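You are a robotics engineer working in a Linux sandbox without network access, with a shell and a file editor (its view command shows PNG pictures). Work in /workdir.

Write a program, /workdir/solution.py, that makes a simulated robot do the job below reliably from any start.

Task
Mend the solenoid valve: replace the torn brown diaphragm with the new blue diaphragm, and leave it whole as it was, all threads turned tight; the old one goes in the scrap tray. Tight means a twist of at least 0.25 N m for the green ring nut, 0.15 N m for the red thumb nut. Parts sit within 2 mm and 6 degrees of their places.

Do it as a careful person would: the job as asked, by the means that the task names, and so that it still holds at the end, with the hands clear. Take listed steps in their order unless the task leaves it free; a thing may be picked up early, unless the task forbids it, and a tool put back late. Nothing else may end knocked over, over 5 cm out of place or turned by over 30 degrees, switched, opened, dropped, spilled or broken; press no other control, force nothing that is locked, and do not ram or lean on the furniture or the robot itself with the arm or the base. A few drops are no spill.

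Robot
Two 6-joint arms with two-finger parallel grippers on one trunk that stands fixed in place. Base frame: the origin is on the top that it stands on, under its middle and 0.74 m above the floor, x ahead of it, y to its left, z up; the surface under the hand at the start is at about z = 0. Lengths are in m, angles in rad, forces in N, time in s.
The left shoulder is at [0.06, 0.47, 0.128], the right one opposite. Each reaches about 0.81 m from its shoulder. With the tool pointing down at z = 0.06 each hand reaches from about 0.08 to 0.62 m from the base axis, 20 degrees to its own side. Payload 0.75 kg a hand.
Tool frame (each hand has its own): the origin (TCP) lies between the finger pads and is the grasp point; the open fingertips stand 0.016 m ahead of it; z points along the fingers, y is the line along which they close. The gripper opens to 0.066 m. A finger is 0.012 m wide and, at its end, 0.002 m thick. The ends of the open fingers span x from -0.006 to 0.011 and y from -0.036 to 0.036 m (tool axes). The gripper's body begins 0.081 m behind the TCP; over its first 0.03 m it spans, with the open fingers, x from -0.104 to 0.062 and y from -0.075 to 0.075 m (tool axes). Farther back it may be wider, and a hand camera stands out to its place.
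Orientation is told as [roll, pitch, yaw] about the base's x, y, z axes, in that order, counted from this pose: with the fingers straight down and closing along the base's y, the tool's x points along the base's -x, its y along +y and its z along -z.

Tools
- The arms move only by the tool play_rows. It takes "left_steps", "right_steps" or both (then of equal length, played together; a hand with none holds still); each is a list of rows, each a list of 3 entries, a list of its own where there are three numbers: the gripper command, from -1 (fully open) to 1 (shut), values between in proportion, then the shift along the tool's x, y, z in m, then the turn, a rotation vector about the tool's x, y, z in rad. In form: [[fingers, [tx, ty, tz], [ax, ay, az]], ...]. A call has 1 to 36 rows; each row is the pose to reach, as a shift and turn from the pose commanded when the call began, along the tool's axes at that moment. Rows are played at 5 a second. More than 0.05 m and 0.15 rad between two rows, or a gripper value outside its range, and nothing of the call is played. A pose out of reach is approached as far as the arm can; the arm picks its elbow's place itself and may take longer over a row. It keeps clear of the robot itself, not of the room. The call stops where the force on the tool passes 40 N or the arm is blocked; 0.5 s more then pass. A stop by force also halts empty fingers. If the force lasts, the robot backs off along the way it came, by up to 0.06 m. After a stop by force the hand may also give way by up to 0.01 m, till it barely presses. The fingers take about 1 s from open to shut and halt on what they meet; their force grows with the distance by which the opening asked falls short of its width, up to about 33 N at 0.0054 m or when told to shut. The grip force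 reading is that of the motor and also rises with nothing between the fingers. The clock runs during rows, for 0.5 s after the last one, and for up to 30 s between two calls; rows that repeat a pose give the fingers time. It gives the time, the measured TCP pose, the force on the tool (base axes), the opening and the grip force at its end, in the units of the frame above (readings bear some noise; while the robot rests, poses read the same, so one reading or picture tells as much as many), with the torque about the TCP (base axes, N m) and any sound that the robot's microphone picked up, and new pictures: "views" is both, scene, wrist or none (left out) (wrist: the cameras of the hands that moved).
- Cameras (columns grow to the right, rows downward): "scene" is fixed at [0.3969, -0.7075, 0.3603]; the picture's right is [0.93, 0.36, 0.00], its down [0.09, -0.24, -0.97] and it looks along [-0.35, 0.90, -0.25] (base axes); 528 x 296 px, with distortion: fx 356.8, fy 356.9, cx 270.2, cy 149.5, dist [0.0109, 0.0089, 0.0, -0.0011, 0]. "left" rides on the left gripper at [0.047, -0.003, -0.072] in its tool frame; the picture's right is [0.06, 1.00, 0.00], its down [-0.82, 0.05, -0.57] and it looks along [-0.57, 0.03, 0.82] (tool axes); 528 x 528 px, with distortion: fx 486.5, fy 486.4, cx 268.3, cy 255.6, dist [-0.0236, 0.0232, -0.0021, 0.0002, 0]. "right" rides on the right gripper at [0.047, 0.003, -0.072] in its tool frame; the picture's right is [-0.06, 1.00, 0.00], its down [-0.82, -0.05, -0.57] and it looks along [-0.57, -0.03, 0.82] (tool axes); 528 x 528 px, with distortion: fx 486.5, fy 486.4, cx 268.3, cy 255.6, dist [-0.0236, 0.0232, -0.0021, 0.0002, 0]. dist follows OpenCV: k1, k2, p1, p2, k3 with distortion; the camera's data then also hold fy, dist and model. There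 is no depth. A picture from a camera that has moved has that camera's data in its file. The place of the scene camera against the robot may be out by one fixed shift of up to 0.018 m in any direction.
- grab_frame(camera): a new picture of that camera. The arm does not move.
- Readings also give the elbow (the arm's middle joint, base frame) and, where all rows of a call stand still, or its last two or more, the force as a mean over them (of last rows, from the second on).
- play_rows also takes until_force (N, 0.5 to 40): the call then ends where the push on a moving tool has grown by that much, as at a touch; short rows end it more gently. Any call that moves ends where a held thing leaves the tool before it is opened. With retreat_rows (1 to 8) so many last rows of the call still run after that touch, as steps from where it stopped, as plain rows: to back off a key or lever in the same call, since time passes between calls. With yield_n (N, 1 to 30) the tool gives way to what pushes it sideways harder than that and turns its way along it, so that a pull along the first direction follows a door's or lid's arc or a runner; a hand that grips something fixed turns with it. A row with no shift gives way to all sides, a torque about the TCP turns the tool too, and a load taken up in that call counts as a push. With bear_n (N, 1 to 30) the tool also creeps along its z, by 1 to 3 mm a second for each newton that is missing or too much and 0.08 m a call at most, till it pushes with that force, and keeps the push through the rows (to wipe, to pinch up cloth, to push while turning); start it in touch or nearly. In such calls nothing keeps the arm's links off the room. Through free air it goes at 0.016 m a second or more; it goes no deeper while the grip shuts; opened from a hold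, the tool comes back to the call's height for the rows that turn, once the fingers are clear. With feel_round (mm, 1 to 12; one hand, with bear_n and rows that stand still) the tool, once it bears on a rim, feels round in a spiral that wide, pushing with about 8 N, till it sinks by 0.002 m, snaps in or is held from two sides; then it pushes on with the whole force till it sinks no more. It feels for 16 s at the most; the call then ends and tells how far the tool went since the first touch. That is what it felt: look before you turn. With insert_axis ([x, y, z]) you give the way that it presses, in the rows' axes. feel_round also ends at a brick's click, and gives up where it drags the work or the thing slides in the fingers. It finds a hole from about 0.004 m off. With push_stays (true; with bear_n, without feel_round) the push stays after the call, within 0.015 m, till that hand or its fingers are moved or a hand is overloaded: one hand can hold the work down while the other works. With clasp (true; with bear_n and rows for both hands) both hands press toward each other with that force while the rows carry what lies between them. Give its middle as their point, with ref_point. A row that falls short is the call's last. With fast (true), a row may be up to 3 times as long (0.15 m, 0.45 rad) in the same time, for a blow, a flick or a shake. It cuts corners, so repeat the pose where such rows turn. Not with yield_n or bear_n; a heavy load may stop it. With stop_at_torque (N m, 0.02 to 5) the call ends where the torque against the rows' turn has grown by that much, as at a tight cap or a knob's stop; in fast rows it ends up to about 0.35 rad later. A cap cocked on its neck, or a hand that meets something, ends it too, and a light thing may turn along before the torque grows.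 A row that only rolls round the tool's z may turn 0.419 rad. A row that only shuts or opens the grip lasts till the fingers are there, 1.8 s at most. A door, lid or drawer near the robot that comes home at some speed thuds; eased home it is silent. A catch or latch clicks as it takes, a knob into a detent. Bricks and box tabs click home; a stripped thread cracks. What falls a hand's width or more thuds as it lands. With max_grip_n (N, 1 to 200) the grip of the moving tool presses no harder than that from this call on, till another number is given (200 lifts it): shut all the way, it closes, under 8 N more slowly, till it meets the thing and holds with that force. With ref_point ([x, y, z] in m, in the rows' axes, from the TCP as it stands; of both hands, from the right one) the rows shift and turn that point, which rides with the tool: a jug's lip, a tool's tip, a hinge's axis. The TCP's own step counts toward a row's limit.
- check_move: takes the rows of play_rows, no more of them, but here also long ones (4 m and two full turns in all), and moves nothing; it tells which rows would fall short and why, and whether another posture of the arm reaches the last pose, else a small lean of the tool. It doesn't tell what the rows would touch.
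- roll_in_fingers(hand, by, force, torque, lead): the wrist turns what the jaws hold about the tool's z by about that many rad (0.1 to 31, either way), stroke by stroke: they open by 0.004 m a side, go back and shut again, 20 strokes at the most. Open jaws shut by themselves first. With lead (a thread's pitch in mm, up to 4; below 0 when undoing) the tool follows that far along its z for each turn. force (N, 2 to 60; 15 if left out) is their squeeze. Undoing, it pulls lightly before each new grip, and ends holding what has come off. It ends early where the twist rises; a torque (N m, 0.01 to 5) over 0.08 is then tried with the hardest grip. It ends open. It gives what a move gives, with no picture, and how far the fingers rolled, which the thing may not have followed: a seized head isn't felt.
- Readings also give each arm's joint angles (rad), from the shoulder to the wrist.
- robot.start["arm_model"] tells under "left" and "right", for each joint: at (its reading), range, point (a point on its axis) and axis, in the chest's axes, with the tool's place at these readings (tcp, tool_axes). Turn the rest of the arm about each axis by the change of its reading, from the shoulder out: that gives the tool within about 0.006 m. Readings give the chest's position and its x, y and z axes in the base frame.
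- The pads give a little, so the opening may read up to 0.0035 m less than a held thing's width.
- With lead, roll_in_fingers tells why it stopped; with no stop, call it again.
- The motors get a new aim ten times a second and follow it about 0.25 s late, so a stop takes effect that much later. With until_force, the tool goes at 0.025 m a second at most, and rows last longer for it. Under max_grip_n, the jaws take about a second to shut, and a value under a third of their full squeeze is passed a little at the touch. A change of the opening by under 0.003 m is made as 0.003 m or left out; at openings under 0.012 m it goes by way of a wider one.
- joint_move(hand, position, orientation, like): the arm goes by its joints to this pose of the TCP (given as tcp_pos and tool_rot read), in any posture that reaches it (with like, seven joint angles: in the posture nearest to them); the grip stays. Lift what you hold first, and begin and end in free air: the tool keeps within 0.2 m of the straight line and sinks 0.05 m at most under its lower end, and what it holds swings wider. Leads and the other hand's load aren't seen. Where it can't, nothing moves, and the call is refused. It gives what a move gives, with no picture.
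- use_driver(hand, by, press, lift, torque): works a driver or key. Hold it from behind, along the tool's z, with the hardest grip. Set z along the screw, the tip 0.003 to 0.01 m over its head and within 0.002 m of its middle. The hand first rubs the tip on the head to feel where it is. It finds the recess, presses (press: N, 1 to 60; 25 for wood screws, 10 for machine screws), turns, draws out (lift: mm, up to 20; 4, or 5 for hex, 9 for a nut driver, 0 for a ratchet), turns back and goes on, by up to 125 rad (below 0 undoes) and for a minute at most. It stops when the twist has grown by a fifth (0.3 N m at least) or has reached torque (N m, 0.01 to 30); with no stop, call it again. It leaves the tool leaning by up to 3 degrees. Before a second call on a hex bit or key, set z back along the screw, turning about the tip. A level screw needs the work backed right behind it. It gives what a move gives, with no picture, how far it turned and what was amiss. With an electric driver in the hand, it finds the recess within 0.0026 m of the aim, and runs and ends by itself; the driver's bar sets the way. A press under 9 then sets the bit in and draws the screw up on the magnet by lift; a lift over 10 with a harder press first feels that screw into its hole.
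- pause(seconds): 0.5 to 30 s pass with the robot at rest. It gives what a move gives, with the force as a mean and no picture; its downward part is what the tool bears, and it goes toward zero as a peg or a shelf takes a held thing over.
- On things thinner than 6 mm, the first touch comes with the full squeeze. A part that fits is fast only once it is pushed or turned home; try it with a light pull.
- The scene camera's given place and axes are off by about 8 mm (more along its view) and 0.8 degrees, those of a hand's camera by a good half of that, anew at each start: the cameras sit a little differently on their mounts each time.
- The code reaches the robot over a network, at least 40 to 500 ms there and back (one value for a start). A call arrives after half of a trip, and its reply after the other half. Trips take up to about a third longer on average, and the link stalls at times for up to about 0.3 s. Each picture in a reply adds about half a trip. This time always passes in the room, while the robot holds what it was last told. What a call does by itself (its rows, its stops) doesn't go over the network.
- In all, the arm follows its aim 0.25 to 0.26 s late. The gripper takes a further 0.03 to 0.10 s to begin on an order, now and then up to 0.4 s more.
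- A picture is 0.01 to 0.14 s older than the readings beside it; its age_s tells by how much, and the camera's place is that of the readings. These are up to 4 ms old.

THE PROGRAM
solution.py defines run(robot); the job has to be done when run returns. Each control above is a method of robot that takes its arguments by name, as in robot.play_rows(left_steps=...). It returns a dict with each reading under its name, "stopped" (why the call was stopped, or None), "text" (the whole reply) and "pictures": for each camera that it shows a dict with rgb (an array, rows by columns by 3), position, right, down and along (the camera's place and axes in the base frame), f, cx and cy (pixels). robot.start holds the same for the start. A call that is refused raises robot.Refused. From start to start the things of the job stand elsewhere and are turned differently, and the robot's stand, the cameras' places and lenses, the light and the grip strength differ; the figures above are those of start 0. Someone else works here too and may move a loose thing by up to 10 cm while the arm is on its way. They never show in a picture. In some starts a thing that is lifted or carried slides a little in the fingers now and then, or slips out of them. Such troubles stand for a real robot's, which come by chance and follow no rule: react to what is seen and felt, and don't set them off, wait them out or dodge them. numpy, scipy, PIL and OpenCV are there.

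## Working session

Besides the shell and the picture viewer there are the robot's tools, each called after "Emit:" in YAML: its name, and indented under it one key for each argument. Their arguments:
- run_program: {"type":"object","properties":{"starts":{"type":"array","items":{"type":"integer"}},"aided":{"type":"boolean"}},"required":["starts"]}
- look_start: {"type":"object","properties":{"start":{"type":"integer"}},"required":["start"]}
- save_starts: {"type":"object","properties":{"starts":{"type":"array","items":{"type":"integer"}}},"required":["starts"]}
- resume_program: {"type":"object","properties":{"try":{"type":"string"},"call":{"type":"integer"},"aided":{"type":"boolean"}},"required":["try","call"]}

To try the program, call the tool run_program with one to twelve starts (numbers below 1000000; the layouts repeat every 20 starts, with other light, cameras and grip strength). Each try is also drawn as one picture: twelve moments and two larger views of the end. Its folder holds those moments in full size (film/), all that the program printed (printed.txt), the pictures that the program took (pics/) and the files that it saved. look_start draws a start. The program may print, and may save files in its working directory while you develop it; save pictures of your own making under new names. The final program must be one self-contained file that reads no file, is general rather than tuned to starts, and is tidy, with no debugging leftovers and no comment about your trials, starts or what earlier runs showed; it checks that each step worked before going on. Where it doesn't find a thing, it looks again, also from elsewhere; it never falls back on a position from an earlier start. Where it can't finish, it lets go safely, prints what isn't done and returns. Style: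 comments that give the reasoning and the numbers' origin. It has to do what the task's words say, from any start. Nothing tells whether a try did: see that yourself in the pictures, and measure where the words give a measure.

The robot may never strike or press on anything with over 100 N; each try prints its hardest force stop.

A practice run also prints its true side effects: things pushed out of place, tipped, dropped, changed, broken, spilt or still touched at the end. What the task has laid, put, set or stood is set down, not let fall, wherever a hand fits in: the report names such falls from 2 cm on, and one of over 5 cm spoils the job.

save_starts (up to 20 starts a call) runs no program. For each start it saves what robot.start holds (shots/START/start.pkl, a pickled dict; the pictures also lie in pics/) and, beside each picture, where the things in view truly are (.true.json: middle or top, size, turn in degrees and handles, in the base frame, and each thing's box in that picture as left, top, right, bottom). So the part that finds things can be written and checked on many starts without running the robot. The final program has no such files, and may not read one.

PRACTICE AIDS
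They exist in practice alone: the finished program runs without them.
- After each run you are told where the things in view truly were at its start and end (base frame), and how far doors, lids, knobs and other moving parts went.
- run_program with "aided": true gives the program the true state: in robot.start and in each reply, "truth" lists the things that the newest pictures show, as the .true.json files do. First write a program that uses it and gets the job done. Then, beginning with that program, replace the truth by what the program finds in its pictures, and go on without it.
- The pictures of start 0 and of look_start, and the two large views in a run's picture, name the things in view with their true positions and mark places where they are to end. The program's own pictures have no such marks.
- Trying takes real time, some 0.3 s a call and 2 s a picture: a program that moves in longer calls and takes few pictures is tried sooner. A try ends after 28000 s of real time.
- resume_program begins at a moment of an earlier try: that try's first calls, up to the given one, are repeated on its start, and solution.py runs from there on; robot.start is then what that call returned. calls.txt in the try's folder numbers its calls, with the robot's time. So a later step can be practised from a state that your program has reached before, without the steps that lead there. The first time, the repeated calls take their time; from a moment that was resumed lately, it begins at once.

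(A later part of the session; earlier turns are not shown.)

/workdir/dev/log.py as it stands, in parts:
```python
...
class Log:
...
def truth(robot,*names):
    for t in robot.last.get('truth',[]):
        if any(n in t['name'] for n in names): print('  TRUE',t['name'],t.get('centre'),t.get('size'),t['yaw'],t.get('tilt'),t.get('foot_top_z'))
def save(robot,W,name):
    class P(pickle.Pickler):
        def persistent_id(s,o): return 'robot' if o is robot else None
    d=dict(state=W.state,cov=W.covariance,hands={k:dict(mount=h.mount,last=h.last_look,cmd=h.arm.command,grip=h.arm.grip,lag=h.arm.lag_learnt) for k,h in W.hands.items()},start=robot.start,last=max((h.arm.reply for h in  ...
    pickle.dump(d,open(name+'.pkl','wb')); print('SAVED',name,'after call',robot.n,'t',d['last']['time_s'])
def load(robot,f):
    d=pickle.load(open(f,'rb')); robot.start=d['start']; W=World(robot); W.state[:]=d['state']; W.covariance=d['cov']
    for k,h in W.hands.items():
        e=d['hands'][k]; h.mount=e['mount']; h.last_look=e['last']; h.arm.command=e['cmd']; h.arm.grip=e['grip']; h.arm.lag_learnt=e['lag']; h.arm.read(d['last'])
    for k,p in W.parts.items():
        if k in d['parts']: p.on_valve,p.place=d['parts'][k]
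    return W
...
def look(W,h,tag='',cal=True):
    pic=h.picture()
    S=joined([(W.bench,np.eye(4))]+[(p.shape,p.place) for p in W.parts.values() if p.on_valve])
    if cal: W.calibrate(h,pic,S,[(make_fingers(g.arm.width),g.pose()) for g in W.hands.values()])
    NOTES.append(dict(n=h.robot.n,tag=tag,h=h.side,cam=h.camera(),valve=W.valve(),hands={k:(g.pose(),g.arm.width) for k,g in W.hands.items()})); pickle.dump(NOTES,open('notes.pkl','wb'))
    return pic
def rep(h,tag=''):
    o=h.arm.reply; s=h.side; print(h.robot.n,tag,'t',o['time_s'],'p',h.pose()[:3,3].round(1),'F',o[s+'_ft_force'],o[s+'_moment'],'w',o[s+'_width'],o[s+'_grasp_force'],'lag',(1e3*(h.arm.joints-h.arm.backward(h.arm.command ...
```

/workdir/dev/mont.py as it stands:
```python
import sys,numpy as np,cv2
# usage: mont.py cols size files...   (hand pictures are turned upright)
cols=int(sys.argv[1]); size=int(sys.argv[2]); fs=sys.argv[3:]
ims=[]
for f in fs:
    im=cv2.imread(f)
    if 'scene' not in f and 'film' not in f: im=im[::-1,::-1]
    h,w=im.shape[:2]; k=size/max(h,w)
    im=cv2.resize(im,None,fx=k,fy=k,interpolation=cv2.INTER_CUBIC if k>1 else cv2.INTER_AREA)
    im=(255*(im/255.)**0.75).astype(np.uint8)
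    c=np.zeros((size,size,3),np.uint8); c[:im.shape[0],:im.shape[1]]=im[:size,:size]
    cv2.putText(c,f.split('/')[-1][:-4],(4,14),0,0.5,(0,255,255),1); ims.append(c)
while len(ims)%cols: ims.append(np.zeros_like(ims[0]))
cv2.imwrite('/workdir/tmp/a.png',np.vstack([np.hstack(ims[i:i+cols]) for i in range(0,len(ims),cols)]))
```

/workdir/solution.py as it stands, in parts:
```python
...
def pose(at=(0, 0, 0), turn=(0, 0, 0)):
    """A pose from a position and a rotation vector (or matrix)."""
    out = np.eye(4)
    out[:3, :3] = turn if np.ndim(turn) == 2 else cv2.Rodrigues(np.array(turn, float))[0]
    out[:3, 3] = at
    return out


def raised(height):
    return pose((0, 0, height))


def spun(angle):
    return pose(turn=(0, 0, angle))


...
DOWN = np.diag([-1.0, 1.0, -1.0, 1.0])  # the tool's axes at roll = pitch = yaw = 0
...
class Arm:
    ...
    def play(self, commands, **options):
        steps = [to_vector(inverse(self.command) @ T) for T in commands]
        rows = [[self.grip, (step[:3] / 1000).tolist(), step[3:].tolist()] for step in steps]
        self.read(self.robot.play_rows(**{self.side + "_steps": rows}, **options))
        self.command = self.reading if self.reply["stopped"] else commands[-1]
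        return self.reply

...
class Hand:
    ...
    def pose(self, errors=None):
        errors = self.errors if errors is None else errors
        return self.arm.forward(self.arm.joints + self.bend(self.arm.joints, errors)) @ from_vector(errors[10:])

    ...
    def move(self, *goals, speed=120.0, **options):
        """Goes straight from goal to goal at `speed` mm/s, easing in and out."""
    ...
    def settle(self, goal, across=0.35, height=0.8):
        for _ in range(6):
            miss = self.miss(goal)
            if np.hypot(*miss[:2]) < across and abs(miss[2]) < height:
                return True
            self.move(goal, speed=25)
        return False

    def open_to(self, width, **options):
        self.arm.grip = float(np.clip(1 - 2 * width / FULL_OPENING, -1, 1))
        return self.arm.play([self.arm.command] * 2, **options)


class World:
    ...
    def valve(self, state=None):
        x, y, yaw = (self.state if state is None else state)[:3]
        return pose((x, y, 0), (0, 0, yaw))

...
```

Emit:
resume_program:
  try: "runs/008_start1"
  call: 97
  aided: true

```text
start 1: the program ran to its end; ended at 301 s after 63 calls; force stops 0; side effects: none; picture: runs/010_start1/film.png
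truly, at the start (base frame, m): new blue diaphragm middle [0.289, 0.274, 0.013], turned 39.0 degrees; grey valve bonnet middle [0.25, 0.0, 0.097], turned -90.0 degrees; solenoid coil middle [0.25, -0.009, 0.11], turned -90.0 degrees; green ring nut middle [0.25, 0.0, 0.065], turned -90.0 degrees; red thumb nut middle [0.25, 0.0, 0.13], turned -90.0 degrees; scrap tray top [0.139, -0.252, 0.004], turned -56.0 degrees; leaflet middle [0.513, -0.024, 0.133], turned -110.0 degrees; scrap tray middle [0.139, -0.252, 0.018], turned -56.0 degrees
truly, at the end (base frame, m): new blue diaphragm middle [0.289, 0.274, 0.013], turned 39.0 degrees; grey valve bonnet middle [0.251, 0.0, 0.097], turned 54.0 degrees; solenoid coil middle [0.256, 0.008, 0.11], turned 58.0 degrees; green ring nut middle [0.25, 0.0, 0.065], turned -80.0 degrees; red thumb nut middle [0.251, 0.0, 0.13], turned 62.0 degrees; scrap tray top [0.139, -0.252, 0.004], turned -56.0 degrees; scrap tray middle [0.139, -0.252, 0.018], turned -56.0 degrees; leaflet middle [0.513, -0.024, 0.133], turned -110.0 degrees
1.5
[[ -0.   -0.2  -0.6  -0.7  -0.6  -0.6  -0.7  -0.5]
 [ -0.8  -1.7  -1.6  -1.4  -1.1  -1.6  -0.9  -0.5]
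 [-16.5 -15.8 -14.2 -16.  -15.4 -15.1 -17.8 -19.3]]
4
[[ -0.5  -0.6  -0.5  -0.4  -0.6  -0.5  -0.2  -0.3]
 [ -0.9  -1.   -1.1  -1.   -0.7  -0.7  -1.2  -1.2]
 [-16.3 -17.6 -17.  -16.4 -15.8 -17.4 -16.2 -18.4]]
10
[[  1.    0.2   0.7   0.4   0.2   0.3  -1.3  -1.9]
 [ -2.3   0.1  -1.2  -0.1  -0.3  -1.   -1.1  -1.7]
 [-11.2 -18.6 -15.7 -17.3 -17.4 -18.  -18.9 -14.9]]
52  t 208.0 p [250.   -0.1 141.3] F [5.7, -17.6, 2.3] [0.27, 0.17, -0.01] w 0.0661 0.0 lag [ 5. 46. -2.  4.  5.  2.]
 cal left 0.7 0.88 716 [-0.3 -0.1  0.1] [0.02 0.03 0.  ]
 cal right 0.4 0.87 591 [ 0.2 -0.3 -0.1] [-0.02 -0.01  0.02]
55  t 211.7 p [250.   -0.3 141.4] F [4.6, -14.0, 0.7] [0.07, 0.07, 0.09] w 0.0232 12.6 lag [ 4. 47. -2.  6.  6.  0.]
 cal left 0.3 0.84 563 [-0.  -0.1  0.1] [-0.02  0.01  0.01]
 cal right 0.4 0.87 586 [ 0. -0. -0.] [-0.01  0.    0.  ]
STOPPED 58 the arm has no room for the strokes
TEXT 58 ['fingers rolled: -2.758', 'strokes: 6']
58  t 256.5 p [252.4  -0.  130.2] F [0.6, -1.0, -1.0] [-0.14, -0.2, -0.03] w 0.0308 18.9 lag [   1.   23.   75.    8.  -77. 3225.]
 cal right 0.4 0.87 579 [0.1 0.1 0. ] [-0.05  0.01 -0.05]
  TRUE solenoid coil [0.255, 0.008, 0.11] [0.052, 0.031, 0.026] 60.0 0 [0.097, 0.124]
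  TRUE red thumb nut [0.25, -0.001, 0.13] [0.025, 0.024, 0.013] 64.0 0 [0.123, 0.137]
STOPPED 60 the force on the tool changed by as much as was asked; the commanded pose is now the measured one
TEXT 60 ['fingers rolled: -0.471', 'strokes: 1']
60  t 296.7 p [250.4   2.4 153.5] F [-6.2, 15.6, -7.0] [-0.22, -0.15, -0.01] w 0.0655 0.1 lag [  -1.   26.   -8.   19.   28. 3038.]
 cal right 0.4 0.88 585 [0.1 0.  0.1] [-0.06  0.   -0.04]
  TRUE solenoid coil [0.256, 0.008, 0.11] [0.052, 0.031, 0.026] 58.0 0 [0.097, 0.124]
  TRUE red thumb nut [0.251, 0.0, 0.13] [0.025, 0.024, 0.013] 62.0 0 [0.124, 0.137]
STOPPED 62 the jaws are shut, and hold nothing
TEXT 62 ['fingers rolled: 0.0', 'strokes: 0']
62  t 301.1 p [250.4   2.4 153.5] F [-2.9, 6.2, -3.4] [0.22, 0.04, 0.04] w 0.0 6.2 lag [  -1.   26.   -8.   19.   28. 3038.]
 cal right 0.4 0.88 586 [0.1 0.  0. ] [-0.04 -0.01 -0.02]
  TRUE solenoid coil [0.256, 0.008, 0.11] [0.052, 0.031, 0.026] 58.0 0 [0.097, 0.124]
  TRUE red thumb nut [0.251, 0.0, 0.13] [0.025, 0.024, 0.013] 62.0 0 [0.124, 0.137]
```

```bash
cd /workdir; d=$(ls -d runs/* | tail -1); head -30 $d/printed.txt; python dev/mont.py 3 528 $(ls $d/pics/*t.png | tail -8 | head -6)
```

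```text
1.5
[[ -0.   -0.2  -0.6  -0.7  -0.6  -0.6  -0.7  -0.5]
 [ -0.8  -1.7  -1.6  -1.4  -1.1  -1.6  -0.9  -0.5]
 [-16.5 -15.8 -14.2 -16.  -15.4 -15.1 -17.8 -19.3]]
4
[[ -0.5  -0.6  -0.5  -0.4  -0.6  -0.5  -0.2  -0.3]
 [ -0.9  -1.   -1.1  -1.   -0.7  -0.7  -1.2  -1.2]
 [-16.3 -17.6 -17.  -16.4 -15.8 -17.4 -16.2 -18.4]]
10
[[  1.    0.2   0.7   0.4   0.2   0.3  -1.3  -1.9]
 [ -2.3   0.1  -1.2  -0.1  -0.3  -1.   -1.1  -1.7]
 [-11.2 -18.6 -15.7 -17.3 -17.4 -18.  -18.9 -14.9]]
52  t 208.0 p [250.   -0.1 141.3] F [5.7, -17.6, 2.3] [0.27, 0.17, -0.01] w 0.0661 0.0 lag [ 5. 46. -2.  4.  5.  2.]
 cal left 0.7 0.88 716 [-0.3 -0.1  0.1] [0.02 0.03 0.  ]
 cal right 0.4 0.87 591 [ 0.2 -0.3 -0.1] [-0.02 -0.01  0.02]
55  t 211.7 p [250.   -0.3 141.4] F [4.6, -14.0, 0.7] [0.07, 0.07, 0.09] w 0.0232 12.6 lag [ 4. 47. -2.  6.  6.  0.]
 cal left 0.3 0.84 563 [-0.  -0.1  0.1] [-0.02  0.01  0.01]
 cal right 0.4 0.87 586 [ 0. -0. -0.] [-0.01  0.    0.  ]
STOPPED 58 the arm has no room for the strokes
TEXT 58 ['fingers rolled: -2.758', 'strokes: 6']
58  t 256.5 p [252.4  -0.  130.2] F [0.6, -1.0, -1.0] [-0.14, -0.2, -0.03] w 0.0308 18.9 lag [   1.   23.   75.    8.  -77. 3225.]
 cal right 0.4 0.87 579 [0.1 0.1 0. ] [-0.05  0.01 -0.05]
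  TRUE solenoid coil [0.255, 0.008, 0.11] [0.052, 0.031, 0.026] 60.0 0 [0.097, 0.124]
  TRUE red thumb nut [0.25, -0.001, 0.13] [0.025, 0.024, 0.013] 64.0 0 [0.123, 0.137]
STOPPED 60 the force on the tool changed by as much as was asked; the commanded pose is now the measured one
TEXT 60 ['fingers rolled: -0.471', 'strokes: 1']
60  t 296.7 p [250.4   2.4 153.5] F [-6.2, 15.6, -7.0] [-0.22, -0.15, -0.01] w 0.0655 0.1 lag [  -1.   26.   -8.   19.   28. 3038.]
 cal right 0.4 0.88 585 [0.1 0.  0.1] [-0.06  0.   -0.04]
  TRUE solenoid coil [0.256, 0.008, 0.11] [0.052, 0.031, 0.026] 58.0 0 [0.097, 0.124]
  TRUE red thumb nut [0.251, 0.0, 0.13] [0.025, 0.024, 0.013] 62.0 0 [0.124, 0.137]
```

```bash
cd /workdir; cat > dev/e5.py <<'E'
def roll(L,d,rate=0.1,**k):
    A=L.arm; n=int(np.ceil(abs(d)/rate)); return A.play([A.command@spun(d*i/n) for i in range(1,n+1)],**k)
def run(robot):
    robot=Log(robot); W=load(robot,'/workdir/runs/008_start1/s0.pkl')
    L=W.hands['left']; R=W.hands['right']; A=L.arm
    v=W.valve()[:3,3]
    G=lambda z,yaw=-np.pi/2:pose(v+[0,0,z])@spun(yaw)@DOWN
    g=G(142,-2.3)
    L.move(raised(20)@g); look(W,L); L.move(g,speed=20); L.settle(g,0.6,1); rep(L)
    L.open_to(0,max_grip_n=25); rep(L); look(W,L); look(W,R)
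    for d in (0.02,0.02,0.02,0.04,0.1,0.3,1.0):
        roll(L,-d); rep(L); truth(robot,'thumb')
    look(W,R); truth(robot,'thumb','coil','bonnet')
    for i in range(3):
        L.open_to(34); roll(L,1.5,0.4); L.open_to(0); roll(L,-1.5,0.3); rep(L); look(W,R); truth(robot,'thumb','coil','bonnet')
    look(W,L)
    save(robot,W,'s1')
E
cat src/*.py dev/log.py dev/e5.py > solution.py
```

```text
(no output)
```

Emit:
resume_program:
  try: "runs/008_start1"
  call: 97
  aided: true

```text
start 1: the program ran to its end; ended at 151 s after 34 calls; force stops 0; side effects: tv nut is still touched; picture: runs/011_start1/film.png
truly, at the start (base frame, m): new blue diaphragm middle [0.289, 0.274, 0.013], turned 39.0 degrees; grey valve bonnet middle [0.25, 0.0, 0.097], turned -90.0 degrees; solenoid coil middle [0.25, -0.009, 0.11], turned -90.0 degrees; green ring nut middle [0.25, 0.0, 0.065], turned -90.0 degrees; red thumb nut middle [0.25, 0.0, 0.13], turned -90.0 degrees; scrap tray top [0.139, -0.252, 0.004], turned -56.0 degrees; leaflet middle [0.513, -0.024, 0.133], turned -110.0 degrees; scrap tray middle [0.139, -0.252, 0.018], turned -56.0 degrees
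truly, at the end (base frame, m): new blue diaphragm middle [0.289, 0.274, 0.013], turned 39.0 degrees; grey valve bonnet middle [0.25, 0.0, 0.097], turned -90.0 degrees; solenoid coil middle [0.25, -0.009, 0.11], turned -90.0 degrees; green ring nut middle [0.25, 0.0, 0.065], turned -90.0 degrees; red thumb nut middle [0.25, 0.0, 0.131], turned -114.0 degrees; scrap tray top [0.139, -0.252, 0.004], turned -56.0 degrees; scrap tray middle [0.139, -0.252, 0.018], turned -56.0 degrees; leaflet middle [0.513, -0.024, 0.133], turned -110.0 degrees
7, 1.4] [0.19, 0.1, -0.15] w 0.023 21.5 lag [  1.  34.   4.  -2.   2. -10.]
  TRUE red thumb nut [0.25, 0.0, 0.13] [0.025, 0.024, 0.013] -90.0 0 [0.123, 0.136]
15  t 128.7 p [249.5  -0.8 142.2] F [1.7, 0.2, -0.5] [-0.26, 0.01, -0.22] w 0.023 20.9 lag [  1.  33.   5.  -3.   1. -11.]
  TRUE red thumb nut [0.25, 0.0, 0.13] [0.025, 0.024, 0.013] -85.0 0 [0.123, 0.136]
16  t 129.9 p [249.8  -1.  142.2] F [1.8, -1.5, -0.7] [0.3, 0.27, -0.02] w 0.023 20.6 lag [ 1. 33.  5. -3. -1. -4.]
  TRUE red thumb nut [0.25, 0.0, 0.13] [0.025, 0.024, 0.013] -68.0 0 [0.124, 0.137]
17  t 132.5 p [250.9  -1.2 142.1] F [4.2, -9.8, 2.5] [-0.34, -0.29, -0.09] w 0.023 20.5 lag [-0. 33.  6. -6. -2. -6.]
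  TRUE red thumb nut [0.25, 0.0, 0.13] [0.025, 0.024, 0.013] -11.0 0 [0.124, 0.137]
 cal right 0.4 0.88 589 [ 0.1 -0.   0.1] [ 0.    0.01 -0.  ]
  TRUE grey valve bonnet [0.25, 0.0, 0.097] [0.052, 0.052, 0.071] -90.0 0 [0.061, 0.132]
  TRUE solenoid coil [0.25, -0.009, 0.11] [0.052, 0.031, 0.026] -90.0 0 [0.097, 0.124]
  TRUE red thumb nut [0.25, 0.0, 0.13] [0.025, 0.024, 0.013] -11.0 0 [0.124, 0.137]
22  t 138.2 p [250.7  -0.9 140.5] F [3.9, -4.9, -0.1] [-0.39, -0.18, -0.09] w 0.0238 22.4 lag [-1. 32. 14. -3. -9. -9.]
 cal right 0.4 0.87 588 [ 0.1 -0.   0.1] [ 0.01  0.01 -0.  ]
  TRUE grey valve bonnet [0.25, 0.0, 0.097] [0.052, 0.052, 0.071] -90.0 0 [0.061, 0.132]
  TRUE solenoid coil [0.25, -0.009, 0.11] [0.052, 0.031, 0.026] -90.0 0 [0.097, 0.124]
  TRUE red thumb nut [0.25, 0.0, 0.131] [0.025, 0.024, 0.013] 75.0 0 [0.124, 0.137]
27  t 144.2 p [250.5  -0.5 141.5] F [-1.2, 6.3, -2.0] [-0.34, -0.26, -0.09] w 0.0235 22.5 lag [ -1.  33.   8.  -2.  -0. -12.]
 cal right 0.4 0.87 586 [0.1 0.  0.1] [ 0.  0. -0.]
  TRUE grey valve bonnet [0.25, 0.0, 0.097] [0.052, 0.052, 0.071] -90.0 0 [0.061, 0.132]
  TRUE solenoid coil [0.25, -0.009, 0.11] [0.052, 0.031, 0.026] -90.0 0 [0.097, 0.124]
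  TRUE red thumb nut [0.25, 0.0, 0.131] [0.025, 0.024, 0.013] 162.0 0 [0.124, 0.137]
32  t 150.1 p [250.9  -1.1 141.7] F [1.3, -3.3, 0.4] [-0.26, -0.39, -0.05] w 0.0232 21.9 lag [-1. 33.  8. -4. -4. -9.]
 cal right 0.4 0.87 587 [0.1 0.  0. ] [ 0.01 -0.   -0.  ]
  TRUE grey valve bonnet [0.25, 0.0, 0.097] [0.052, 0.052, 0.071] -90.0 0 [0.061, 0.132]
  TRUE solenoid coil [0.25, -0.009, 0.11] [0.052, 0.031, 0.026] -90.0 0 [0.097, 0.124]
  TRUE red thumb nut [0.25, 0.0, 0.131] [0.025, 0.024, 0.013] -114.0 0 [0.125, 0.138]
 cal left 1.8 0.83 541 [-0.4  1.1  1.1] [ 0.17  0.4  -0.25]
SAVED s1 after call 34 t 150.1
```

```bash
cd /workdir && ls && ls src dev runs && wc -l src/*.py dev/*.py && cat src/a_geom.py src/b_shape.py
```

```text
dev
pics
runs
shots
solution.py
src
start0
tmp
dev:
an1.py
an2.py
base.py
cal1.py
cal2.py
cal3.py
cal4.py
cal5.py
e1.py
e2.py
e3.py
e4.py
e5.py
log.py
mont.py
plot.py
t.py
viz.py

runs:
002_start1
003_start1
004_start1
005_start1
006_start1
006_start12
007_start1
008_start1
009_start1
010_start1
011_start1

src:
a_geom.py
b_shape.py
c_fit.py
d_models.py
e_arm.py
f_world.py
   69 src/a_geom.py
  124 src/b_shape.py
  139 src/c_fit.py
   61 src/d_models.py
  121 src/e_arm.py
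  117 src/f_world.py
   13 dev/an1.py
   33 dev/an2.py
   83 dev/base.py
   51 dev/cal1.py
   13 dev/cal2.py
   30 dev/cal3.py
   57 dev/cal4.py
   23 dev/cal5.py
   27 dev/e1.py
   13 dev/e2.py
   26 dev/e3.py
   22 dev/e4.py
   17 dev/e5.py
   44 dev/log.py
   14 dev/mont.py
   18 dev/plot.py
    4 dev/t.py
   54 dev/viz.py
 1173 total
import cv2
import numpy as np
from scipy.ndimage import gaussian_filter1d, maximum_filter1d
from scipy.spatial import ConvexHull
from scipy.spatial.transform import Rotation

# ----------------------------------------------------------------------------
# Poses. All lengths are in mm (metres appear only in calls to the robot), all
# angles in rad; a pose is a 4 x 4 matrix.
# ----------------------------------------------------------------------------

DEG = np.pi / 180
UP = np.array([0.0, 0.0, 1.0])


def pose(at=(0, 0, 0), turn=(0, 0, 0)):
    """A pose from a position and a rotation vector (or matrix)."""
    out = np.eye(4)
    out[:3, :3] = turn if np.ndim(turn) == 2 else cv2.Rodrigues(np.array(turn, float))[0]
    out[:3, 3] = at
    return out


def raised(height):
    return pose((0, 0, height))


def spun(angle):
    return pose(turn=(0, 0, angle))


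def inverse(T):
    return pose(-T[:3, :3].T @ T[:3, 3], T[:3, :3].T)


def apply(T, points):
    return np.asarray(points, float) @ T[:3, :3].T + T[:3, 3]


def rotvec(R):
    return Rotation.from_matrix(R[:3, :3]).as_rotvec()


def to_vector(T):
    return np.r_[T[:3, 3], rotvec(T)]


def from_vector(v):
    return pose(v[:3], v[3:])


def unit(v):
    return v / (np.linalg.norm(v, axis=-1, keepdims=True) + 1e-12)


def wrap(angle):
    return (angle + np.pi) % (2 * np.pi) - np.pi


def heading(T):
    """The direction of a pose's x axis, seen from above."""
    return np.arctan2(T[1, 0], T[0, 0])


def lean(T):
    """The angle between a pose's z axis and straight up."""
    return np.arccos(np.clip(T[2, 2], -1, 1))


# ----------------------------------------------------------------------------
# Shapes: turned bodies and convex blocks, with a small ray caster. It tells
# which edges a camera can see, and which colours lie on their two sides.
# ----------------------------------------------------------------------------

# Typical RGB values of upward faces in the hand cameras. Only their ratios
# across an edge are used, so a camera's brightness and colour cast drop out.
COLOURS = dict(table=(125, 150, 130), wood=(160, 125, 85), rim=(105, 78, 48), paper=(190, 190, 135), white=(200, 198, 190),
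               steel=(145, 145, 148), black=(42, 42, 44), grey=(80, 84, 90), green=(45, 115, 65),
               red=(175, 48, 42), yellow=(210, 175, 25), blue=(35, 68, 140), brown=(100, 62, 42),
               finger=(36, 37, 35))
STUFF = {name: i for i, name in enumerate(COLOURS)}
PALETTE = np.array(list(COLOURS.values()), float)


class Shape:
    """A rigid thing. Its edges are kept as points with tangents, `gap` mm apart."""

    def __init__(self, gap=1.2):
        self.gap = gap
        self.lathes, self.blocks = [], []
        self.points, self.tangents = np.zeros((0, 3)), np.zeros((0, 3))

    def steps(self, length):
        n = int(length / self.gap + 1.37)
        return (np.arange(n) + 0.5) / n

    def edge(self, points, tangents):
        self.points = np.vstack([self.points, points])
        self.tangents = np.vstack([self.tangents, np.broadcast_to(tangents, points.shape)])

    def line(self, a, b):
        a, b = np.array(a, float), np.array(b, float)
        self.edge(a + self.steps(np.linalg.norm(b - a))[:, None] * (b - a), unit(b - a))
        return self

    def lathe(self, stuff, profile, frame=np.eye(4), arc=np.pi, edges=True):
        """Adds a profile of (radius, height) turned about z, by `arc` to either side of x."""
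        profile = np.array(profile, float)
        self.lathes.append((STUFF[stuff], np.c_[profile[:-1], profile[1:]], frame, arc, edges))
        for r, z in profile[profile[:, 0] > 0] if edges else ():
            a = (2 * self.steps(2 * arc * r) - 1) * arc
            ring = np.c_[r * np.cos(a), r * np.sin(a), np.full(len(a), z)]
            self.edge(apply(frame, ring), np.c_[-np.sin(a), np.cos(a), 0 * a] @ frame[:3, :3].T)
        for a in (-arc, arc) if arc < np.pi else ():
            self.line(*apply(frame, [(r * np.cos(a), r * np.sin(a), z) for r, z in profile[[0, -1]]]))
        return self

    def block(self, stuff, face, other_face, edges=True):
        """Adds the convex body between two polygons whose corners match."""
        planes = np.unique(ConvexHull(np.vstack([face, other_face])).equations.round(6), axis=0)
        self.blocks.append((STUFF[stuff], planes))
        for i in range(len(face)) if edges else ():
            self.line(face[i - 1], face[i]).line(other_face[i - 1], other_face[i]).line(face[i], other_face[i])
        return self

    def box(self, stuff, xs, ys, zs, edges=True):
        corners = [(xs[0], ys[0]), (xs[1], ys[0]), (xs[1], ys[1]), (xs[0], ys[1])]
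        return self.block(stuff, *[[(x, y, z) for x, y in corners] for z in zs], edges)

    def outline(self, eye):
        """All edge points, with the lines where the sight from `eye` grazes a turned face."""
        points, tangents = [self.points], [self.tangents]
        for _, cones, frame, arc, edges in self.lathes:
            x, y, z = apply(inverse(frame), eye)
            for r0, z0, r1, z1 in cones[abs(cones[:, 3] - cones[:, 1]) > 0.9] if edges else ():
                cosine = (r0 + (r1 - r0) * (z - z0) / (z1 - z0)) / (np.hypot(x, y) + 1e-9)
                for sign in (-1, 1) if abs(cosine) < 1 else ():
                    a = wrap(np.arctan2(y, x) + sign * np.arccos(cosine))
                    if abs(a) <= arc:
                        p, q = apply(frame, [(r * np.cos(a), r * np.sin(a), h) for r, h in ((r0, z0), (r1, z1))])
                        points.append(p + self.steps(np.linalg.norm(q - p))[:, None] * (q - p))
                        tangents.append(np.broadcast_to(unit(q - p), points[-1].shape))
        return np.vstack(points), np.vstack(tangents)

    def hits(self, eye, rays):
        """For each piece: its stuff, and for each ray the multiple of it that first meets the piece."""
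        for stuff, planes in self.blocks:
            slope = rays @ planes[:, :3].T + 1e-12
            t = -(planes[:, :3] @ eye + planes[:, 3]) / slope
            enter, leave = np.where(slope < 0, t, -np.inf).max(1), np.where(slope > 0, t, np.inf).min(1)
            yield stuff, np.where((enter < leave) & (enter > 0), enter, np.inf)
        for stuff, cones, frame, arc, _ in self.lathes:
            o, d = apply(inverse(frame), eye), rays @ frame[:3, :3]
            flat, cross = d[:, 0] ** 2 + d[:, 1] ** 2, d[:, :2] @ o[:2]
            near = o[:2] @ o[:2] - cross ** 2 / (flat + 1e-12) < cones[:, [0, 2]].max() ** 2
            d, flat, cross = d[near], flat[near, None], cross[near, None]
            r0, z0, r1, z1 = cones.T
            level = abs(z1 - z0) < 0.05
            taper = (r1 - r0) / np.where(level, 1, z1 - z0)
            radius, growth = r0 + taper * (o[2] - z0), taper * d[:, 2:]
            a, b, c = flat - growth ** 2, cross - radius * growth, o[:2] @ o[:2] - radius ** 2
            with np.errstate(all="ignore"):
                root = np.sqrt(b * b - a * c)
                t = np.where(level, (z0 - o[2]) / d[:, 2:], np.stack([(-b - root) / a, (-b + root) / a]))
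                x, y, z = (o[i] + t * d[:, i:i + 1] for i in range(3))
                r = np.hypot(x, y)
                along = np.where(level, (r - r0) / (r1 - r0), (z - z0) / (z1 - z0))
                good = (t > 0) & (along >= 0) & (along <= 1) & (x >= r * np.cos(arc))
            first = np.full(len(rays), np.inf)
            first[near] = np.where(good, t, np.inf).min((0, 2))
            yield stuff, first


def cast(scene, rays):
    """Depth and stuff along camera rays; `scene` lists (shape, pose in the camera's frame)."""
    depth, seen = np.full(len(rays), np.inf), np.full(len(rays), STUFF["table"])
    for shape, T in scene:
        for stuff, t in shape.hits(inverse(T)[:3, 3], rays @ T[:3, :3]):
            seen[t < depth] = stuff
            depth = np.minimum(depth, t)
    return depth, seen


def joined(pieces):
    """One shape from several (shape, pose)."""
    whole = Shape()
    for shape, T in pieces:
        whole.lathes += [(stuff, cones, T @ frame, arc, edges) for stuff, cones, frame, arc, edges in shape.lathes]
        whole.blocks += [(stuff, planes @ inverse(T)) for stuff, planes in shape.blocks]
        whole.edge(apply(T, shape.points), shape.tangents @ T[:3, :3].T)
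    return whole
```

```bash
cd /workdir && cat src/c_fit.py src/d_models.py
```

```text
# ----------------------------------------------------------------------------
# Fitting shapes to the edges in a picture
# ----------------------------------------------------------------------------

def tone(rgb):
    """Log brightness and two log colour ratios. Colour counts more: shadows don't change it."""
    r, g, b = np.moveaxis(np.log(rgb + 10.0), -1, 0)
    return np.stack([(r + g + b) / 3, 1.6 * (r - g), 1.6 * ((r + g) / 2 - b)], -1)


class Picture:
    """A camera picture with the lens distortion taken out."""

    def __init__(self, data):
        self.focal = np.array([data["f"], data.get("fy", data["f"])])
        self.centre = np.array([data["cx"], data["cy"]])
        lens = np.array([[self.focal[0], 0, self.centre[0]], [0, self.focal[1], self.centre[1]], [0, 0, 1]])
        rgb = np.ascontiguousarray(data["rgb"], np.float32)
        self.size = np.array(rgb.shape[1::-1])
        maps = cv2.initUndistortRectifyMap(lens, np.array(data.get("dist", np.zeros(5)), float), None, lens,
                                           rgb.shape[1::-1], cv2.CV_32FC1)
        rgb = cv2.remap(rgb, *maps, cv2.INTER_LINEAR, borderMode=cv2.BORDER_REPLICATE)
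        self.rgb = cv2.GaussianBlur(rgb, (0, 0), 0.7)
        self.told_pose = pose(1000 * np.array(data["position"]), np.c_[data["right"], data["down"], data["along"]])

    def project(self, points):
        return points[..., :2] / np.maximum(points[..., 2:], 1.0) * self.focal + self.centre

    def rays(self, pixels):
        flat = (np.asarray(pixels) - self.centre) / self.focal
        return np.concatenate([flat, np.ones_like(flat[..., :1])], -1)

    def inside(self, pixels, margin=3):
        return ((pixels > margin) & (pixels < self.size - 1 - margin)).all(-1)

    def sample(self, pixels):
        """The colours at an array (rows, columns, 2) of pixel positions."""
        return cv2.remap(self.rgb, pixels.astype(np.float32), None, cv2.INTER_LINEAR,
                         borderMode=cv2.BORDER_REPLICATE)


class Edges:
    """A shape's visible edge points, and across each of them the colour steps that may be its image."""

    def __init__(self, picture, shape, T, others, reach):
        points, tangents = shape.outline(inverse(T)[:3, 3])
        seen = apply(T, points)
        pixels = picture.project(seen)
        # One point to a cell of 3 pixels: closer ones would only repeat the same pixels.
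        keep = np.flatnonzero(picture.inside(pixels) & (seen[:, 2] > 15))
        scene = [(shape, T)] + others
        keep = keep[cast(scene, picture.rays(pixels[keep]))[0] > seen[keep, 2] - 0.4]
        keep = keep[np.unique((pixels[keep] // 3) @ [1, 1000], return_index=True)[1]]
        along = unit(picture.project(seen[keep] + 0.1 * tangents[keep] @ T[:3, :3].T) - pixels[keep])
        across = along[:, ::-1] * [1, -1]
        # An edge is of use where two stuffs meet, each at least 2.5 pixels wide.
        probes = pixels[keep] + np.array([-2.5, -0.6, 0.6, 2.5])[:, None, None] * across
        stuff = cast(scene, picture.rays(probes.reshape(-1, 2)))[1].reshape(4, -1)
        step = tone(PALETTE[stuff[2]]) - tone(PALETTE[stuff[1]])
        use = (stuff[0] == stuff[1]) & (stuff[2] == stuff[3]) & (np.linalg.norm(step, axis=1) > 0.25)
        self.index, self.across, self.stuff = keep[use], across[use], stuff[1:3, use]
        self.pixels, self.points, self.count = pixels[self.index], points[self.index], int(use.sum())
        # How far each point's image moves across its edge, for a small motion in the shape's own frame.
        x = seen[self.index]
        pull = self.across * picture.focal / x[:, 2:]
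        pull = np.c_[pull, -(pull * x[:, :2]).sum(1) / x[:, 2]] @ T[:3, :3]
        self.jacobian = np.c_[pull, np.cross(self.points, pull)]
        self.offset = self.weight = np.zeros((0, 2 * reach + 1))
        if self.count:
            self.scan(picture, along[use], step[use], reach)

    def scan(self, picture, along, step, reach):
        span = np.arange(-reach - 3, reach + 4)
        line = self.pixels[:, None] + span[:, None] * self.across[:, None]
        rgb = sum(picture.sample(line + side * along[:, None]) for side in (-1.2, 0, 1.2)) / 3
        slope = np.linalg.norm(rgb[:, 3:-1] - rgb[:, 1:-3], axis=2)
        before, here, after = slope[:, :-2], slope[:, 1:-1], slope[:, 2:]
        peak = (here > before) & (here >= after) & picture.inside(line[:, 3:-3])
        self.offset = span[3:-3] + np.where(peak, (after - before) / (2 * (2 * here - before - after) + 1e-6), 0)
        tones = tone(rgb)
        found = (tones[:, 5:-1] + tones[:, 6:] - tones[:, :-6] - tones[:, 1:-5]) / 2
        agree = (found * unit(step)[:, None]).sum(2)
        strength = np.clip(agree / (0.4 * np.linalg.norm(step, axis=1)[:, None]), 0, 1)
        self.weight = peak * strength ** 2 * (agree / (np.linalg.norm(found, axis=2) + 1e-6)) ** 2


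class Fit:
    """A fitted pose; `score` is the share of its `count` edge points that lie on a matching step."""

    def __init__(self, T, information, score, count):
        self.pose, self.information, self.score, self.count = T, information, score, count

    def good(self, score=0.5, count=25):
        return self.score >= score and self.count >= count


def fit_shape(shape, guess, spread, views, reaches=(12, 4)):
    """Moves a shape from `guess` until its edges lie on those in the pictures.

    `spread` tells how far off the guess may be, in the shape's own frame: six standard deviations, or a
    covariance. Each view is (picture, camera pose, [(other shape, pose), ...]). There is one round for
    each of `reaches`, the pixels searched to either side of an edge.
    """
    spread = np.asarray(spread, float)
    root = np.diag(spread + 1e-7) if spread.ndim == 1 else np.linalg.cholesky(spread + 1e-12 * np.eye(6))
    random = np.random.default_rng(0)
    state = np.zeros(6)
    for reach in reaches:
        T = guess @ from_vector(root @ state)
        found = [Edges(picture, shape, inverse(camera) @ T, [(s, inverse(camera) @ P) for s, P in others], reach)
                 for picture, camera, others in views]
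        jacobian, offset, weight = (np.vstack([getattr(e, name) for e in found])
                                    for name in ("jacobian", "offset", "weight"))
        if len(weight) < 8:
            return Fit(T, np.zeros((6, 6)), 0.0, len(weight))
        J, move = jacobian @ root, np.zeros(6)
        # A wide search holds many false steps, so the pose that suits the most points is first sought by trial.
        rows = np.arange(len(J))[::len(J) // 200 + 1, None]
        for width, blur in ((1.0, reach / 5), (0.4, reach / 8), (0.15, reach / 12)) if reach > 6 else ():
            merit = gaussian_filter1d(maximum_filter1d(weight, int(blur) * 2 + 1), blur, mode="constant")
            merit = np.pad(merit, ((0, 0), (1, 1)))
            trials = move[:, None] + width * random.normal(size=(6, 1500)) * (np.arange(1500) > 0)
            places = np.clip(np.rint(J[rows[:, 0]] @ trials).astype(int) + reach + 1, 0, 2 * reach + 2)
            total = merit[rows, places].mean(0) - 0.002 * ((state[:, None] + trials) ** 2).sum(0)
            move = trials[:, total.argmax()]
        for blur in np.geomspace(max(2.0, reach / 6), 0.8, 8):
            miss = offset - (J @ move)[:, None]
            share = weight * np.exp(-0.5 * (miss / blur) ** 2)
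            share /= share.sum(1, keepdims=True) + 0.15
            # Neighbouring points err alike (blur, shading), so each counts as if it were good to 1.5 pixels.
            trust = share.sum(1) / 1.5 ** 2
            move = move + np.linalg.solve(J.T @ (J * trust[:, None]) + np.eye(6),
                                          J.T @ (share * miss).sum(1) / 1.5 ** 2 - state - move)
        state = np.linalg.solve(root, to_vector(inverse(guess) @ T @ from_vector(root @ move)))
    matched = ((weight > 0.25) & (abs(offset - (J @ move)[:, None]) < 1.6)).any(1)
    return Fit(guess @ from_vector(root @ state), jacobian.T @ (jacobian * trust[:, None]),
               float(matched.mean()), len(matched))


# ----------------------------------------------------------------------------
# The things of the job. Their sizes are measured by triangulation in hand
# camera pictures. The valve's frame stands on the table under the valve's
# axis, with x along the pipe to the side of the coil's plug.
# ----------------------------------------------------------------------------

def make_bench():
    """The board with the pipe and the valve's body: all that never moves."""
    shape = Shape(2.0)
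    # The board's foot blends into its own shadow, so only its upper edges are used.
    shape.box("rim", (-139.6, 139.6), (-49.6, 49.6), (0, 11.9), edges=False)
    shape.box("wood", (-139.6, 139.6), (-49.6, 49.6), (11.9, 12))
    shape.box("paper", (-50, 50), (-47.9, -31.9), (12.1, 12.2))
    for side in (-1, 1):
        pipe = pose((0, 0, 32.1), (0, side * np.pi / 2, 0))
        union = [[(side * x, 16.9 * np.cos(a), 32.1 + 16.9 * np.sin(a)) for a in np.arange(6) * np.pi / 3]
                 for x in (44, 55.9)]
        clamp = (side * 82.1, side * 97.8)
        shape.lathe("black", [(12.9, 20), (12.9, 44)], pipe)
        shape.block("black", *union)
        shape.lathe("white", [(10.7, 55.9), (10.7, 112), (13.45, 112), (13.45, 133.7), (0, 133.7)], pipe)
        shape.box("steel", clamp, (-31.7, 31.7), (12, 13.6))
        shape.box("steel", clamp, (-12.5, 12.5), (12, 32), edges=False)
        shape.lathe("steel", [(0, 82.1), (12, 82.1), (12, 97.8), (0, 97.8)], pipe, edges=False)
    shape.lathe("black", [(20, 12), (24.3, 17)], edges=False)
    return shape.lathe("black", [(24.3, 17), (24.3, 57)])


def make_fingers(width):
    """Both fingers in the tool's frame: wedges that meet only at their tips."""
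    shape = Shape(0.7)
    for side in (-1, 1):
        tip, root, knuckle = ([(x, side * (width / 2 + y), z) for x, y, z in corners] for corners in (
            [(-1.85, -0.15, 14.65), (8, 0, 15), (8, 1.55, 15), (-1.85, 1.55, 14.65)],
            [(-29.55, 7.6, -61), (18.15, 5.2, -37), (18.15, 24.8, -37), (-29.55, 30, -61)],
            [(-30, 8, -75), (26, 7, -48), (26, 30, -48), (-30, 30, -75)]))
        shape.block("finger", tip, root, edges=False).block("finger", root, knuckle, edges=False)
        shape.line(tip[0], root[0]).line(tip[2], root[2]).line(tip[0], tip[1]).line(tip[1], tip[2])
    return shape


class Part:
    """A loose part. Its frame stands on its axis, at its foot."""

    def __init__(self, name, shape, seat):
        self.name, self.shape, self.seat = name, shape, seat
        self.on_valve = True
        self.place = raised(seat)


def make_parts():
    nut = Shape(0.7).lathe("red", [(4, 0), (12.27, 0), (12.27, 9), (11.7, 12.2), (0, 13)])
    coil = Shape().lathe("black", [(5, 0), (16.43, 0), (16.43, 26.5), (5, 26.5)])
    coil.box("black", (12, 28.6), (-8.7, 8.7), (4.7, 22.5))
    coil.lathe("yellow", [(16.6, 4.7), (16.6, 20.9)], spun(np.pi), arc=1.75)
    ring = Shape().lathe("green", [(26, 0), (29.6, 0), (29.6, 16), (28.1, 17.5), (20.1, 17.5), (20.1, 14)])
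    bonnet = Shape().lathe("grey", [(20, 5), (20, 31.5), (16.7, 36), (0, 36)])
    return dict(nut=Part("red thumb nut", nut, 123.5), coil=Part("solenoid coil", coil, 97),
                ring=Part("green ring nut", ring, 56), bonnet=Part("grey valve bonnet", bonnet, 61))
```

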